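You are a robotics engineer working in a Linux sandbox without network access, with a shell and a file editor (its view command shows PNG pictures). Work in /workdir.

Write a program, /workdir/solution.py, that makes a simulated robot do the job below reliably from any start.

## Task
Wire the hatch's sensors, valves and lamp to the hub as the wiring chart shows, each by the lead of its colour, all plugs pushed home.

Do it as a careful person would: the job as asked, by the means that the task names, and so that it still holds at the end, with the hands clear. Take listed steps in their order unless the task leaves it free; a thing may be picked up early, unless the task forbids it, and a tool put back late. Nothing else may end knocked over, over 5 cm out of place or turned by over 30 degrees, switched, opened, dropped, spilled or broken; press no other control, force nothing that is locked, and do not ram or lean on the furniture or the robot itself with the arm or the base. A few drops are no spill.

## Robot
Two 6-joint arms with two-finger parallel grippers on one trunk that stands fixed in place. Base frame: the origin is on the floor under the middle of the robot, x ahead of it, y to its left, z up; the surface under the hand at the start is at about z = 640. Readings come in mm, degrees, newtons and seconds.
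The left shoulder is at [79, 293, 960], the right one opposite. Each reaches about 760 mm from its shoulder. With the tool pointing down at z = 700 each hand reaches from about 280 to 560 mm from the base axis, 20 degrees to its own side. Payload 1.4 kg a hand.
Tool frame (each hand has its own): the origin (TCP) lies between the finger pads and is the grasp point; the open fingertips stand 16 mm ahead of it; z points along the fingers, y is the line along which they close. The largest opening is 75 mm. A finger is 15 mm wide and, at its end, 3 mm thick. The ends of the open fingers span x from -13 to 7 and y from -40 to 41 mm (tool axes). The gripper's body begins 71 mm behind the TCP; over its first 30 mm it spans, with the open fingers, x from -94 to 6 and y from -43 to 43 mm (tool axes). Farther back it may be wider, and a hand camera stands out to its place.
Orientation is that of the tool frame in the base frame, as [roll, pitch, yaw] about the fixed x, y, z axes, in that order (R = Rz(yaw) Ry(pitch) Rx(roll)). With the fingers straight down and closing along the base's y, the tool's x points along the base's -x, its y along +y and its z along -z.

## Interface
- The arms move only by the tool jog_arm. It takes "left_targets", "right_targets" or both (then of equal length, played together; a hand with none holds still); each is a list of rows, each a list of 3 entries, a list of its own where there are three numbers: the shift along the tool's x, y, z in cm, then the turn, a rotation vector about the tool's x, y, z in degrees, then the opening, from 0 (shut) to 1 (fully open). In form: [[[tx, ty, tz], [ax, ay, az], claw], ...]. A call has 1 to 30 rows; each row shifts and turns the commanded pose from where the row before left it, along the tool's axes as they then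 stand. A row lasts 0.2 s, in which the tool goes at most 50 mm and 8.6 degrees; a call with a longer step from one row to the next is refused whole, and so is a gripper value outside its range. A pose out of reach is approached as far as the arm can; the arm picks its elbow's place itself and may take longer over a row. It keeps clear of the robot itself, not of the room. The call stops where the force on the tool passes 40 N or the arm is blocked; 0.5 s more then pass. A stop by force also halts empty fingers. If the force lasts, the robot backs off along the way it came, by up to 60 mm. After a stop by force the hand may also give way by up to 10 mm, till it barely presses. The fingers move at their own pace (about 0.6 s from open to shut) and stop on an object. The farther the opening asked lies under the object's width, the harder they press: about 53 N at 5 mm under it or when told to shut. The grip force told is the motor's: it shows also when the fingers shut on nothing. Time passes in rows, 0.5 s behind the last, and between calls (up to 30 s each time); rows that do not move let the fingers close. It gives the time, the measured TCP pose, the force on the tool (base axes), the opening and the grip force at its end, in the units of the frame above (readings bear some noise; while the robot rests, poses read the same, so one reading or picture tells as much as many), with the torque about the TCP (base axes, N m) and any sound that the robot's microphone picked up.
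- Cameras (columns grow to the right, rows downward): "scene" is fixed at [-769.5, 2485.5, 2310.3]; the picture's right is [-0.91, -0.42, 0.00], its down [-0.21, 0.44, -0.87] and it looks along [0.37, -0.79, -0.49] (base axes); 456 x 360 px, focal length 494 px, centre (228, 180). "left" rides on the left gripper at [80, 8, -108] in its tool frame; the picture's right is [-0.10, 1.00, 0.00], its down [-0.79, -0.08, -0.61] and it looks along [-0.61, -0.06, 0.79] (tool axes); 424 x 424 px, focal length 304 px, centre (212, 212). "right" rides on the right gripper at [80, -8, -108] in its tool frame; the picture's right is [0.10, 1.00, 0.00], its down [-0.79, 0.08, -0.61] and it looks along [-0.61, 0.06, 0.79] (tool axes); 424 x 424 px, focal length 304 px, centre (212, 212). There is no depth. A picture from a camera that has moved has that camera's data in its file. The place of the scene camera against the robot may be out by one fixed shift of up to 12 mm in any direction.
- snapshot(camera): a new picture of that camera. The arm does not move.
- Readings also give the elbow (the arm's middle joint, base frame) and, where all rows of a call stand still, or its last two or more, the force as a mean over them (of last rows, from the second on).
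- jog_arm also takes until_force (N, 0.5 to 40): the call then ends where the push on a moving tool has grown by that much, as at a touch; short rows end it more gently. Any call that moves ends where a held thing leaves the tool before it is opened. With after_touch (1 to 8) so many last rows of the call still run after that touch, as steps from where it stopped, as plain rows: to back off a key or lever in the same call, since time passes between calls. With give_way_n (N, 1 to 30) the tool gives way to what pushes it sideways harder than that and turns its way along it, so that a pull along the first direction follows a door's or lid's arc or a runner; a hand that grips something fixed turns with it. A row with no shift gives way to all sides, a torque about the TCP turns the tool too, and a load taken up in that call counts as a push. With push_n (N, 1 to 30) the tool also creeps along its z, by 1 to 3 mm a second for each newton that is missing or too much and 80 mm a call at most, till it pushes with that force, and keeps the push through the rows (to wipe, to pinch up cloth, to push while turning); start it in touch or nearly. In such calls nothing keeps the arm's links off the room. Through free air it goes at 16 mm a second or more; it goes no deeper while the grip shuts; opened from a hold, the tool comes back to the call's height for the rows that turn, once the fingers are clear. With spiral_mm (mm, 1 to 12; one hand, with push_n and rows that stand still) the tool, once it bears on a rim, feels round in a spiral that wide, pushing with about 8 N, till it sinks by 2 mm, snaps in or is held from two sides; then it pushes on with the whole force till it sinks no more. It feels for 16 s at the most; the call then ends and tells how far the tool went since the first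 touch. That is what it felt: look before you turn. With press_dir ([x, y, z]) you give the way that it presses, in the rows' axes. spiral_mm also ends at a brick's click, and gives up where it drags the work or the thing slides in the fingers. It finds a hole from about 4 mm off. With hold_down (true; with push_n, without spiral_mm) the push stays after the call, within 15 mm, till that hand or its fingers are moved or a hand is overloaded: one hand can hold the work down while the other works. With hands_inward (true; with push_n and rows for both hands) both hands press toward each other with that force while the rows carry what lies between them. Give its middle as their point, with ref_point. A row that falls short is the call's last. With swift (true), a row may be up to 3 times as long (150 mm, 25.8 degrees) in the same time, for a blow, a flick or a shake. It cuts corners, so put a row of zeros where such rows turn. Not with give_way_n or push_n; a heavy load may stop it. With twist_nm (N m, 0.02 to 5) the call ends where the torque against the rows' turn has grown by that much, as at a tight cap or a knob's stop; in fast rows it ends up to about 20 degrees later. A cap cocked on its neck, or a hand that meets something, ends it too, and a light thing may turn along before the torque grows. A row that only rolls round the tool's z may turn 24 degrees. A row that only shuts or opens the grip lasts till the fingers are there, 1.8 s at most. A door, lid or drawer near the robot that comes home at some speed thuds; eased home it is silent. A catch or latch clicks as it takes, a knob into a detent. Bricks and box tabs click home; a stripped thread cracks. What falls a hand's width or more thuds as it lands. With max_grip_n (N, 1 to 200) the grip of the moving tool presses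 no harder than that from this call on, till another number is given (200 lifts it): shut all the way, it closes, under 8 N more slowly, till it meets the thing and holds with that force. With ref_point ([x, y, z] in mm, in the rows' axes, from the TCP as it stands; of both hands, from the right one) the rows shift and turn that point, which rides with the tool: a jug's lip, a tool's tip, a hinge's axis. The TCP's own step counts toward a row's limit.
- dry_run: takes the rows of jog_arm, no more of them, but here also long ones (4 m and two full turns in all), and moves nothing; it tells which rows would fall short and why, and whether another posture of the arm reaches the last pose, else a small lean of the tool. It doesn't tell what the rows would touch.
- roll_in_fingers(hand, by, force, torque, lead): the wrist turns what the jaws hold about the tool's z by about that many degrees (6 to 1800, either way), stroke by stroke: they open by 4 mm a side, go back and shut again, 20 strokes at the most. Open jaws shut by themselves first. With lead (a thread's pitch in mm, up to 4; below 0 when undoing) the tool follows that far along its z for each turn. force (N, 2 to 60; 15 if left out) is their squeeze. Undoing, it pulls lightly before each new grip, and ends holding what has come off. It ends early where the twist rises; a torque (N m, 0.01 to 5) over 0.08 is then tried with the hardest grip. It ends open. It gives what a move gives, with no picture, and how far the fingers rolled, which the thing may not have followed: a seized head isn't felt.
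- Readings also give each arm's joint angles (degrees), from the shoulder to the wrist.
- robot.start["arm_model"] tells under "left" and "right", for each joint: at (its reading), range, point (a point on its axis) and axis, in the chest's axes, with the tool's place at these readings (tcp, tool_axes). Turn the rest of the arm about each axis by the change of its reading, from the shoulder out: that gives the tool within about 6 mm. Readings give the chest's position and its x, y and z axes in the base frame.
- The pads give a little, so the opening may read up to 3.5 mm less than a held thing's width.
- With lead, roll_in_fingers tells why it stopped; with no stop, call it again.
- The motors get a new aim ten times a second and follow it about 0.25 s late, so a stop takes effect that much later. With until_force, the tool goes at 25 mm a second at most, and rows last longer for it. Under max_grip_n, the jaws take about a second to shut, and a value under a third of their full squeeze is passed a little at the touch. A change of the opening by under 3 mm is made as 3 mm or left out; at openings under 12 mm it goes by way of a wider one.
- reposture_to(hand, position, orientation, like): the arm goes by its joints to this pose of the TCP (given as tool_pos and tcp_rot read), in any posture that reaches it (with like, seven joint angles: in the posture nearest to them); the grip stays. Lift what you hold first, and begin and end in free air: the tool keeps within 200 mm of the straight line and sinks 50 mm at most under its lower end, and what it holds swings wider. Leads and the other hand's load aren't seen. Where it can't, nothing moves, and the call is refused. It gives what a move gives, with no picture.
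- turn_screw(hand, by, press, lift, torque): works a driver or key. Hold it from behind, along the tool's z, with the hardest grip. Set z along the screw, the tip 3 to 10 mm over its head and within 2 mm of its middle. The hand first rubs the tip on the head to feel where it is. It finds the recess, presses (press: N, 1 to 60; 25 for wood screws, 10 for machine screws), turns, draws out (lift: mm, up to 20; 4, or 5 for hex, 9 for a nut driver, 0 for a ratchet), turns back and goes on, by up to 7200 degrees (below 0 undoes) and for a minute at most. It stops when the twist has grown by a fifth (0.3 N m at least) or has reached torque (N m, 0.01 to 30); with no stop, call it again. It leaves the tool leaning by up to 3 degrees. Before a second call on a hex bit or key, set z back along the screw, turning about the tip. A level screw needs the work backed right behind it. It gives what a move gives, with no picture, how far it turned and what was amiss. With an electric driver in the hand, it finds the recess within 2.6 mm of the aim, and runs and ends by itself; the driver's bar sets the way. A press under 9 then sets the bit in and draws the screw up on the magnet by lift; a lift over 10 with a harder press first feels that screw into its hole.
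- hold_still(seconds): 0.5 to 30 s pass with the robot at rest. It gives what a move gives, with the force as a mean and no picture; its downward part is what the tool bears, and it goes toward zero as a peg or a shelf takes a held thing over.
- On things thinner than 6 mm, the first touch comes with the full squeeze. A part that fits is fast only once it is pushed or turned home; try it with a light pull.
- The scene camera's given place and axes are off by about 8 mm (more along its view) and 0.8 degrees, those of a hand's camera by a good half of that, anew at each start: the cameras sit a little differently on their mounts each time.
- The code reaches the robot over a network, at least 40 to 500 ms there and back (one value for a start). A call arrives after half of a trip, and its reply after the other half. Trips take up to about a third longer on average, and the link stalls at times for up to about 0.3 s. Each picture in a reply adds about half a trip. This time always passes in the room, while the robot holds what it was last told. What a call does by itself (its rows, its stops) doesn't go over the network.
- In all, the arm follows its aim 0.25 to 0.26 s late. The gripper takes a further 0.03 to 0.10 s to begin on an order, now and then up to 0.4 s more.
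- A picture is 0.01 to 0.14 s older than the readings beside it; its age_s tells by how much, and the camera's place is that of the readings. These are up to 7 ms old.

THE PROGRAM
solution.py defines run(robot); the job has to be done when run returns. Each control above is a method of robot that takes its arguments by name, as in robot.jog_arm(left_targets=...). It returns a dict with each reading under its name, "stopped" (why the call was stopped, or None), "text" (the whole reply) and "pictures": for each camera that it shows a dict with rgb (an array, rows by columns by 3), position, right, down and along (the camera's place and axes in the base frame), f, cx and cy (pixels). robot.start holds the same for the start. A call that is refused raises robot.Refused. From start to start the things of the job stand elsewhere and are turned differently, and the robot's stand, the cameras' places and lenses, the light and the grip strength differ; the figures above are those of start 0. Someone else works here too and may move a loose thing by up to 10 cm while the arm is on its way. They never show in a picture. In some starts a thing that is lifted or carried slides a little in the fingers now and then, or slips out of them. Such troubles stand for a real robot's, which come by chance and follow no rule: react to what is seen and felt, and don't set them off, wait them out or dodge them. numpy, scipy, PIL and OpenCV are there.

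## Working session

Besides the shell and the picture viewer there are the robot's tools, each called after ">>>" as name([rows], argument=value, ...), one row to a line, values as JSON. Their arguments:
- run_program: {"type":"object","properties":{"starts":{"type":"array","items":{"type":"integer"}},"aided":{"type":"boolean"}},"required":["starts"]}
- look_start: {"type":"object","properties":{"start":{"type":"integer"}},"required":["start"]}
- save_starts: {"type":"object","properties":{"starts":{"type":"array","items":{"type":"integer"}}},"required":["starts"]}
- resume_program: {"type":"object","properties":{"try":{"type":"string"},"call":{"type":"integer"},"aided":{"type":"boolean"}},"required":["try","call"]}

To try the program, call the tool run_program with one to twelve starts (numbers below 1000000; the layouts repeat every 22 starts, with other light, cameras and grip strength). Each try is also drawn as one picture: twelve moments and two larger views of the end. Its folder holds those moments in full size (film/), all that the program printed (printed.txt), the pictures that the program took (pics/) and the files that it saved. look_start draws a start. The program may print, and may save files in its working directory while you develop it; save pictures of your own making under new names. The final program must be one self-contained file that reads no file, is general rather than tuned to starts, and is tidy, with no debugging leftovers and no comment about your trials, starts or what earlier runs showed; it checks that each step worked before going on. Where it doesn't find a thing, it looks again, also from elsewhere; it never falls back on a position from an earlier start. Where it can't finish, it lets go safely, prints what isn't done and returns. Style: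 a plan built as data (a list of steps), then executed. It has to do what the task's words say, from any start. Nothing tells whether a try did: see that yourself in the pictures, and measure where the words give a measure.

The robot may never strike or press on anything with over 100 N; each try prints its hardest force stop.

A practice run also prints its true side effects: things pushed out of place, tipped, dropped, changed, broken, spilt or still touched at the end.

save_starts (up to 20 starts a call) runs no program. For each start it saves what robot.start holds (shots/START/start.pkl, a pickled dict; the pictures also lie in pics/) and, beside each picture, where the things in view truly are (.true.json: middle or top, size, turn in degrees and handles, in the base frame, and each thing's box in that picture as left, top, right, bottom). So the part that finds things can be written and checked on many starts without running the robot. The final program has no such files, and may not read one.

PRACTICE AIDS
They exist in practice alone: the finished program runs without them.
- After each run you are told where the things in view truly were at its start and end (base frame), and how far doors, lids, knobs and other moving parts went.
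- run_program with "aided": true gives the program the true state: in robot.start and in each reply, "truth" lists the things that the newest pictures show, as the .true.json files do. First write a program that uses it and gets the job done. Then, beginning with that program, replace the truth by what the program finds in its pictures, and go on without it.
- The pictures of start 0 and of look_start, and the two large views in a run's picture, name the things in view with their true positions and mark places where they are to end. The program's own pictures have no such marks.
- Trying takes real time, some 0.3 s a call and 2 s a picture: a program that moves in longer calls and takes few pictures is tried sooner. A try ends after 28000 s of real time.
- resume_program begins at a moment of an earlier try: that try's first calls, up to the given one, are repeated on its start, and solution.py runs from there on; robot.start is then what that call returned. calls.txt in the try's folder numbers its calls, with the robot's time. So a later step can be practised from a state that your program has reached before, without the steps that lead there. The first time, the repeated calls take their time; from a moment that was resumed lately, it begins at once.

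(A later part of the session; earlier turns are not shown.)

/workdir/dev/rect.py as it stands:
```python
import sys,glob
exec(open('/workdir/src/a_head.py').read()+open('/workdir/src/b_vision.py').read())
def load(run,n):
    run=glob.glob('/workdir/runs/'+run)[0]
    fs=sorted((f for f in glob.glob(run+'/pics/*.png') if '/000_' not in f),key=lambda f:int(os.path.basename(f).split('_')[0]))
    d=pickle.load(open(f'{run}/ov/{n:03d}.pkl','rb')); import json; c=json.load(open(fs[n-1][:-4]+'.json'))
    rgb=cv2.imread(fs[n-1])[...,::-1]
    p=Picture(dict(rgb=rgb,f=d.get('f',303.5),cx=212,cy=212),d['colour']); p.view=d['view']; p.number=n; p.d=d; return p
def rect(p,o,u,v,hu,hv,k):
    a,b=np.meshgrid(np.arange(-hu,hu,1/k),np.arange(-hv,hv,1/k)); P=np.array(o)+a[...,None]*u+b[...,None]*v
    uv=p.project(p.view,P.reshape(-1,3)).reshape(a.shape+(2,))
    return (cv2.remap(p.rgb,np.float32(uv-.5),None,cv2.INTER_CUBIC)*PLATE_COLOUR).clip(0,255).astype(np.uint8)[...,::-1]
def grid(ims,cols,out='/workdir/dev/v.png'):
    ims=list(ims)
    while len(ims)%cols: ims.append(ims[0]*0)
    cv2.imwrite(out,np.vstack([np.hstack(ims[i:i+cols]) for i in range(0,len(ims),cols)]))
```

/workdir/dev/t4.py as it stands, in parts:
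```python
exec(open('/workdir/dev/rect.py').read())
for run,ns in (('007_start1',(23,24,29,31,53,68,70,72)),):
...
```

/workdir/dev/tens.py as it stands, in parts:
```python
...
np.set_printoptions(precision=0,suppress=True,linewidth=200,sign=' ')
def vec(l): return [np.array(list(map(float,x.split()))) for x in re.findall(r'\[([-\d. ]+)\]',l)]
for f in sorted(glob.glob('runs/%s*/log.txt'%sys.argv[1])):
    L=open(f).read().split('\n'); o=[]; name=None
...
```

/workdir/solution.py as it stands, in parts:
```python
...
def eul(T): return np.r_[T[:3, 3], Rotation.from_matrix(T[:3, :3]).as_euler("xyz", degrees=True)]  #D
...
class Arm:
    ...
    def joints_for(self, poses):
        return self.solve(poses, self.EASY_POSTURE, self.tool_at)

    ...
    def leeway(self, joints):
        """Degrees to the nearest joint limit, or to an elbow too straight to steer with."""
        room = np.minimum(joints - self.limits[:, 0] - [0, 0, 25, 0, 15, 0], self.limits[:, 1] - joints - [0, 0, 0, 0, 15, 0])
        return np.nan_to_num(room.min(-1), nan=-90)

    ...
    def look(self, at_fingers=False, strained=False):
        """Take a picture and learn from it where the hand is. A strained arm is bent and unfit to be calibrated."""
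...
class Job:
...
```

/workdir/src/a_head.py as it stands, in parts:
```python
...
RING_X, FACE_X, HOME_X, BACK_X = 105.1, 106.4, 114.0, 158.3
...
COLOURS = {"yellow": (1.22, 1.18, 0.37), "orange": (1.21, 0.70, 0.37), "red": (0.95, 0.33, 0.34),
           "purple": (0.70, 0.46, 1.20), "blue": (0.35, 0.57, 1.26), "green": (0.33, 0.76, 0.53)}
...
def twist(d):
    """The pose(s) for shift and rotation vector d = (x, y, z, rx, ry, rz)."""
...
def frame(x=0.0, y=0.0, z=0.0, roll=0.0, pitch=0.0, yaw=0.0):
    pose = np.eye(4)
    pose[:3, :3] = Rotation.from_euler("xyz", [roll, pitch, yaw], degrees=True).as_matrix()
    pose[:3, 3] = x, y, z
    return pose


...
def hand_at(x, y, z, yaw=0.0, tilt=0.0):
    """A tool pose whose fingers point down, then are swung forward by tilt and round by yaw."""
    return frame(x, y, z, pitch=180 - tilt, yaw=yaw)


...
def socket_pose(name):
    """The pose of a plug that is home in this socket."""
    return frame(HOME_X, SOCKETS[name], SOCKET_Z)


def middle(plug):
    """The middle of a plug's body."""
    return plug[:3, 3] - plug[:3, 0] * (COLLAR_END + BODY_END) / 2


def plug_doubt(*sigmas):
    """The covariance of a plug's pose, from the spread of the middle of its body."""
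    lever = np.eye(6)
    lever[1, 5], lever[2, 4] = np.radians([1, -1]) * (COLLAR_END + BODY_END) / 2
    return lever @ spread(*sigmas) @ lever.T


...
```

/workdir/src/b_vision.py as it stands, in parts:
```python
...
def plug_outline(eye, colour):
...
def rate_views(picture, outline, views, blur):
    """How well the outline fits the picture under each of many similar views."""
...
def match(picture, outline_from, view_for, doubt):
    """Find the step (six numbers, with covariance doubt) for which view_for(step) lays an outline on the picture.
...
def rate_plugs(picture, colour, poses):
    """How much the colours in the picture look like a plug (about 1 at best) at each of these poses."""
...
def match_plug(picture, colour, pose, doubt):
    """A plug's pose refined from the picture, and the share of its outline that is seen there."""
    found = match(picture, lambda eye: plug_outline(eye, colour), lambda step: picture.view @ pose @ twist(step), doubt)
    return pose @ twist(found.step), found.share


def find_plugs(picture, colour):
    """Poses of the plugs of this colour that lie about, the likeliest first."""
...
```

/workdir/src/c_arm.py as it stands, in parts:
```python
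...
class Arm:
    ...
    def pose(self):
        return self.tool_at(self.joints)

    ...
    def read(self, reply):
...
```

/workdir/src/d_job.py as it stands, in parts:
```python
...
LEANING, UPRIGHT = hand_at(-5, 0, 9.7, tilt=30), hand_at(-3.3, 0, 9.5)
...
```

View /workdir/dev/v2.png

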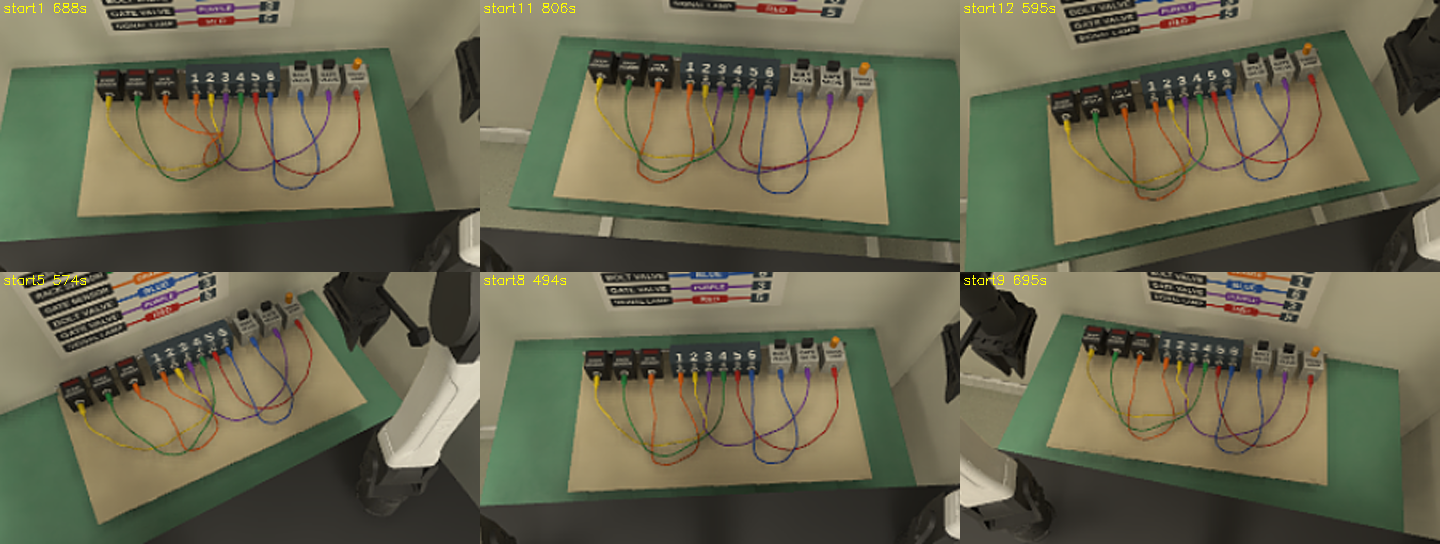

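```bash
cd /workdir && cat > dev/t5.py <<'E'
exec(open('/workdir/dev/rect.py').read())
import re
GRIP_SPOT = frame(x=-30); LEANING=hand_at(-5, 0, 9.7, tilt=30)
def vec(l): return [np.array(list(map(float,x.split()))) for x in re.findall(r'\[([-\d. ]+)\]',l)]
cases=[]
for f in sorted(glob.glob('runs/010*/log.txt')):
    c=None
    for l in open(f):
        w=l.split()
        if 'CHOSE' in l: c=dict(run=f.split('/')[1],t=w[0],col=w[2],pics=[],turn=int(w[w.index('turn')+1]),p0=vec(l)[0],slid=False)
        if 'RELAY' in l or 'TROUBLE' in l: c=None
        if c is None: continue
        if w[1]=='pic': c['pics'].append(int(w[2]))
        if w[1]=='held': c['held']=vec(l)[0]
        if w[1]=='AFTER': c['A']=vec(l)[0]
        if w[1]=='SEATED': c['true']=c['held'][0]-(c['A'][0]-min(vec(l)[0][0],0)*(vec(l)[0][0]<-2.5)); cases.append(c); c=None
def mp(p,col,pose,doubt):
    f=match(p,lambda eye: plug_outline(eye,col),lambda s: p.view@pose@twist(s),doubt)
    return pose@twist(f.step),f.share,inv(inv(doubt)+f.information/2)
R=[]
for c in cases:
    P=[load(c['run'],n) for n in c['pics'][:4]]; col=c['col']
    p0=frame(*c['p0']); plug=min(find_plugs(P[0],col),key=lambda q:norm(middle(q)-middle(p0)))
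    r=[c['held'][0]]
    def rel(q,p): return (LEANING@p.d['mount']@p.view@q@GRIP_SPOT)[:3,3]
    def fin(q):
        s=rel(q,P[2]); held=inv(LEANING)@frame(s[0],0,s[2])@inv(GRIP_SPOT)
        h=mp(P[3],col,inv(P[3].view)@inv(P[3].d['mount'])@held,plug_doubt(0.7, 0.5, 0.5, 0.01, 0.6, 0.6))[0]
        return rel(h,P[3])[0]
    q=plug
    for p in P[1:3]: q=mp(p,col,q,plug_doubt(.8,.8,.8,.01,.3,1.5))[0]
    r.append(fin(q))
    for sz,pn in((0.7,0.4),(2,0.4)):
        q=plug; D=plug_doubt(3,3,sz,.01,.5,2)
        for p in P[:3]:
            q,sh,D=mp(p,col,q,D); D=D+plug_doubt(pn,pn*2,pn,.01,.2,1)
        r.append(fin(q))
    held=inv(LEANING)@inv(GRIP_SPOT)
    for D in (plug_doubt(1.2,.5,.9,.01,.6,.6),):
        r.append(rel(mp(P[3],col,inv(P[3].view)@inv(P[3].d['mount'])@held,D)[0],P[3])[0])
    R.append(np.array(r)-c['true'])
    if np.abs(R[-1][:4]).max()>2.2: print(c['run'],c['t'],col,c['pics'][:4],'%.1f'%c['true'],R[-1])
R=np.array(R); np.set_printoptions(precision=2); print(len(R),np.median(R,0),R.std(0),1.48*np.median(np.abs(R-np.median(R,0)),0))
for col in COLOURS: print(col,np.median(R[[c['col']==col for c in cases]],0))
E
time python dev/t5.py
```

```text
010_start11 323 purple [39, 40, 41, 42] -0.9 [0.4 1.9 2.1 2.4 1.1]
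010_start11 1210 blue [122, 123, 124, 125] -4.5 [2.9 2.0 1.3 0.2 3.5]
010_start12 441 yellow [60, 61, 62, 63] -4.6 [3.1 2.8 2.7 2.4 3.4]
010_start9 405 purple [51, 52, 53, 54] 1.1 [ 4.8  1.8  2.5  3.4 -0.2]
010_start9 806 yellow [95, 96, 97, 98] -2.6 [2.4 2.4 2.0 1.3 1.0]
010_start9 1060 blue [117, 118, 119, 120] 0.9 [-0.2  0.7  1.4  2.2 -1.2]
010_start9 1281 red [137, 138, 139, 140] -1.1 [3.3 3.7 4.1 4.5 2.8]
72 [-0.35  0.20  0.29  0.05  0.09] [1.27 0.94 0.98 1.14 1.02] [0.89 0.89 0.90 1.00 0.94]
yellow [-0.35  0.42  0.50  0.44  0.16]
orange [-0.55 -0.57 -0.51 -0.50 -0.20]
red [-0.25 -0.03 -0.09 -0.13 -0.42]
purple [-0.20  0.79  0.73  1.06  0.04]
blue [-0.90  0.47  0.26 -0.10  0.31]
green [0.15 0.48 0.50 0.51 0.41]
real	0m15.512s
user	0m15.112s
sys	0m0.246s
```

```bash
cd /workdir && cat dev/fake.py; cat > dev/t6.py <<'E'
exec(open('/workdir/dev/rect.py').read())
ims=[]
for run,n in (('010_start1',4),('010_start1',9),('010_start1',1),('010_start12',4),('010_start12',9),('010_start12',1)):
    p=load(run,n); ims.append(rect(p,[200,0,190],np.array([0,-1,0]),np.array([0,0,-1]),210,180,1))
grid(ims,3)
E
python dev/t6.py
```

```text
import pickle,sys,os
os.makedirs('/tmp/fk',exist_ok=True); os.chdir('/tmp/fk')
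exec(open('/workdir/solution.py').read())
for s in sys.argv[1:]:
    class R:
        start=pickle.load(open(f'/workdir/shots/{s}/start.pkl','rb'))
        def snapshot(s,camera): return {'pictures':s.start['pictures']}
        def jog_arm(s,**k): return s.start
        def dry_run(s,**k): return {'text':''}
    if os.path.exists('log.txt'): os.remove('log.txt')
    j=Job(R())
    for a in j.arms: j.note_plugs(a.look(True))
    for d,(c,p) in j.chart.items():
        t=time.time(); o=j.choose_direct(c,[d]) or j.choose_relay(c,[d]); note('took',time.time()-t)
    a.held=inv(GRIP_SPOT@LEANING); q=a.goals_for(socket_pose('gate valve')@inv(a.held))[0]; print(q,a.steered(q,np.array([90,-220,33.5])),a.lead_for(q,19))
    print(''.join(l for l in open('log.txt') if 'jog' not in l))
```

View /workdir/dev/v.png

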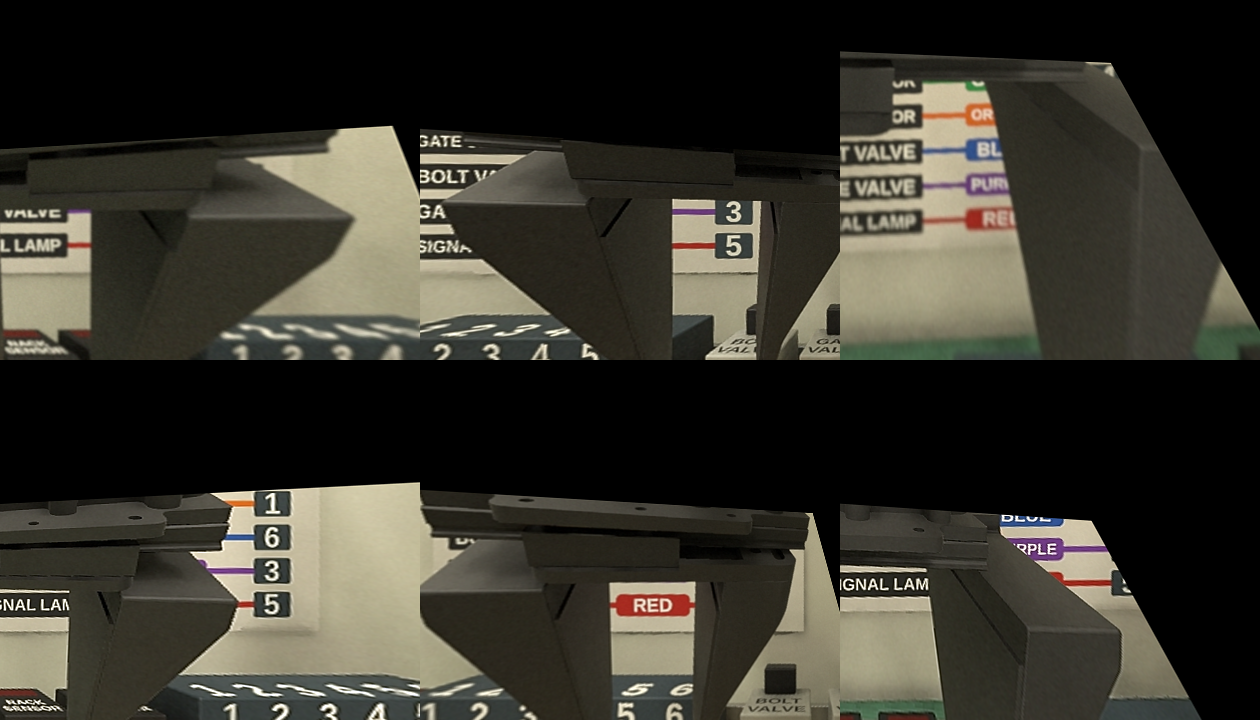

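```bash
cd /workdir && cat > dev/t7.py <<'E'
import pickle,sys,os
os.makedirs('/tmp/fk',exist_ok=True); os.chdir('/tmp/fk')
exec(open('/workdir/solution.py').read())
V=[hand_at(x,y,z,yaw,t) for x,y,z,yaw,t in ((-40,0,390,0,49),(-40,0,425,0,44),(-10,0,425,0,42),(-70,0,390,0,49))]
for s in range(20):
    class R:
        start=pickle.load(open(f'/workdir/shots/{s}/start.pkl','rb'))
        def snapshot(s,camera): return {'pictures':s.start['pictures']}
    j=Job(R()); o=[]
    for a in j.arms:
        a.look(True); q=a.joints_for(np.array(V+[hand_at(-40,a.sign*70,400,-a.sign*14,47)])); o+=[a.leeway(q).round(),q[0].round()]
    print(s,eul(a.plate)[[0,1,5]].round(),*[x.astype(int) for x in o])
E
python dev/t7.py 2>&1 | cut -c1-200
```

```text
/workdir/dev/t7.py:12: RuntimeWarning: invalid value encountered in cast
  print(s,eul(a.plate)[[0,1,5]].round(),*[x.astype(int) for x in o])
0 [418.0 -37.0  -1.0] [36 21 16 34 48] [ 57  18  78  50 127  40] [38 27 24 36 49] [ 49   8  91  46 125  38]
1 [407.0 -36.0   0.0] [32 26 23 30 48] [ 61  15  79  46 131  46] [36 26 24 34 49] [ 52   7  92  47 127  40]
2 [ 421.0 -155.0    0.0] [-90 -90 -90 -90  28] [-9223372036854775808 -9223372036854775808 -9223372036854775808 -9223372036854775808 -9223372036854775808 -9223372036854775808] [50 38 38 47 50] [ 33 -17
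3 [ 447.0 -195.0   -6.0] [-90 -90 -90 -90  18] [-9223372036854775808 -9223372036854775808 -9223372036854775808 -9223372036854775808 -9223372036854775808 -9223372036854775808] [49 39 39 45 51] [ 28 -19
4 [ 386.0 -118.0   -6.0] [ 16 -90 -90  17  42] [ 68  40  43  70 133  55] [38 30 30 35 46] [ 46 -13 110  45 125  40]
5 [ 446.0 -189.0   -0.0] [-90 -90 -90 -90  11] [-9223372036854775808 -9223372036854775808 -9223372036854775808 -9223372036854775808 -9223372036854775808 -9223372036854775808] [53 39 36 51 51] [ 26  -9
6 [468.0 104.0  -1.0] [45 38 35 43 55] [ 41  -1 101  35 118  28] [ 17 -90 -90  23  44] [ 59  39  44  63 133  48]
7 [433.0  47.0   3.0] [34 26 23 32 49] [ 48  10  88  47 129  41] [36 17 -5 34 48] [ 55  24  69  52 127  40]
8 [399.0  -7.0   2.0] [34 20 17 32 46] [ 56  15  81  52 129  43] [37 28 26 34 50] [ 55   7  92  46 126  40]
9 [425.0  92.0   2.0] [41 31 29 39 49] [ 38   0 100  42 122  30] [  7 -90 -90  17  40] [ 58  46  34  71 128  44]
10 [448.0 -16.0  -0.0] [37 21 12 35 49] [ 53  20  74  49 126  40] [39 27 23 37 51] [ 48  13  85  44 124  37]
11 [438.0  34.0   2.0] [40 23 18 39 46] [ 43  15  84  48 122  32] [37 18 -3 35 48] [ 53  24  70  51 126  39]
12 [ 443.0 -112.0    0.0] [ 10 -90 -90  19  44] [ 58  43  37  65 128  46] [45 34 31 42 51] [ 38   1 100  38 118  26]
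13 [364.0  14.0  -3.0] [32 26 25 29 47] [ 61   1  97  49 131  45] [28 14 13 24 42] [ 63  15  80  60 134  56]
14 [ 375.0 -153.0   -4.0] [  2 -90 -90  10  41] [ 68  47  29  75 133  55] [36 29 30 33 45] [ 45 -15 112  45 127  36]
15 [ 398.0 -108.0    1.0] [ 16 -90 -90  17  41] [ 64  40  43  70 133  53] [43 33 32 40 49] [ 42  -9 108  40 120  30]
16 [381.0 -70.0  -7.0] [34 19 15 32 47] [ 64  18  77  53 129  47] [31 21 22 28 44] [ 54   2  96  53 132  50]
17 [350.0  97.0  -1.0] [37 27 28 35 46] [ 51  -8 106  48 126  43] [ 20   2 -90  17  39] [ 68  28  61  68 134  60]
18 [475.0 -21.0   1.0] [ 34  14 -90  34  46] [ 51  26  66  54 125  40] [39 32 28 37 54] [ 47  11  88  40 124  34]
19 [398.0 202.0   1.0] [50 36 35 47 48] [ 28 -15 114  38 109  21] [-90 -90 -90 -90  31] [-9223372036854775808 -9223372036854775808 -9223372036854775808 -9223372036854775808 -9223372036854775808 -92233
```

```bash
cd /workdir && cat > dev/t8.py <<'E'
exec(open('/workdir/dev/rect.py').read())
import re
ims=[];R=[]
for f in sorted(glob.glob('runs/%s*/log.txt'%sys.argv[1])):
    for l in open(f):
        w=l.split()
        if w[1]=='pic': n=int(w[2])
        if w[1]=='SEATED':
            run=f.split('/')[1]; p=load(run,n); sock=l[l.index('SEATED')+7:l.index('[')-1]; col=p.d['filled'][sock]; home=socket_pose(sock)
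            o=[]
            for x in (0,-6):
                q,sh=match_plug(p,col,home@frame(x=x),plug_doubt(1,.3,.3,.01,.5,.5)); o+=[q[0,3]-HOME_X,sh,rate_plugs(p,col,q[None])[0]]
            xs=np.arange(-12,5,.5); Q=np.array([home@frame(x=x) for x in xs]); r=rate_plugs(p,col,Q)
            e=rate_views(p,plug_outline(inv(p.view@home)[:3,3],col),p.view@Q,1.2)
            o+=[xs[r.argmax()],r.max(),xs[e.argmax()],e.max()/40]
            R.append(o)
            if o[-2]<-1.5 or o[1]<.85 or o[-4]<-2: 
                with np.printoptions(precision=2): print(run,n,col,sock,l[l.index('['):].split()[0],np.array(o))
np.set_printoptions(precision=2); print(np.percentile(R,[10,50,90],axis=0))
E
python dev/t8.py 010
```

```text
010_start1 138 green rack sensor [-0.6 [-0.48  0.70  1.00 -1.56  0.85  1.00 -1.00  1.00  0.50  0.83]
010_start12 68 yellow door sensor [-5.4 [-0.25  0.57  0.82 -5.58  1.00  0.99 -5.50  0.99 -5.00  0.91]
010_start5 90 yellow hub port 2 [-2.9 [-1.81  0.62  1.00 -3.99  0.53  1.00 -2.50  0.95 -1.00  0.80]
010_start9 61 purple hub port 3 [-5.8 [-0.31  0.45  0.85 -5.93  1.00  1.00 -7.00  1.00 -5.50  0.94]
010_start9 104 yellow hub port 2 [-4.1 [-3.22  0.90  1.00 -4.62  1.00  1.00 -4.00  1.00 -4.00  0.94]
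010_start9 145 red hub port 5 [-6.0 [-4.81  1.00  1.00 -6.08  1.00  1.00 -7.00  1.00 -6.00  0.95]
[[-0.78  0.97  0.96 -2.15  0.97  0.96 -2.00  0.97 -0.50  0.90]
 [-0.27  1.00  1.00 -1.34  1.00  1.00 -0.50  1.00  0.00  0.94]
 [ 0.30  1.00  1.00 -0.72  1.00  1.00  1.50  1.00  1.00  0.96]]
```

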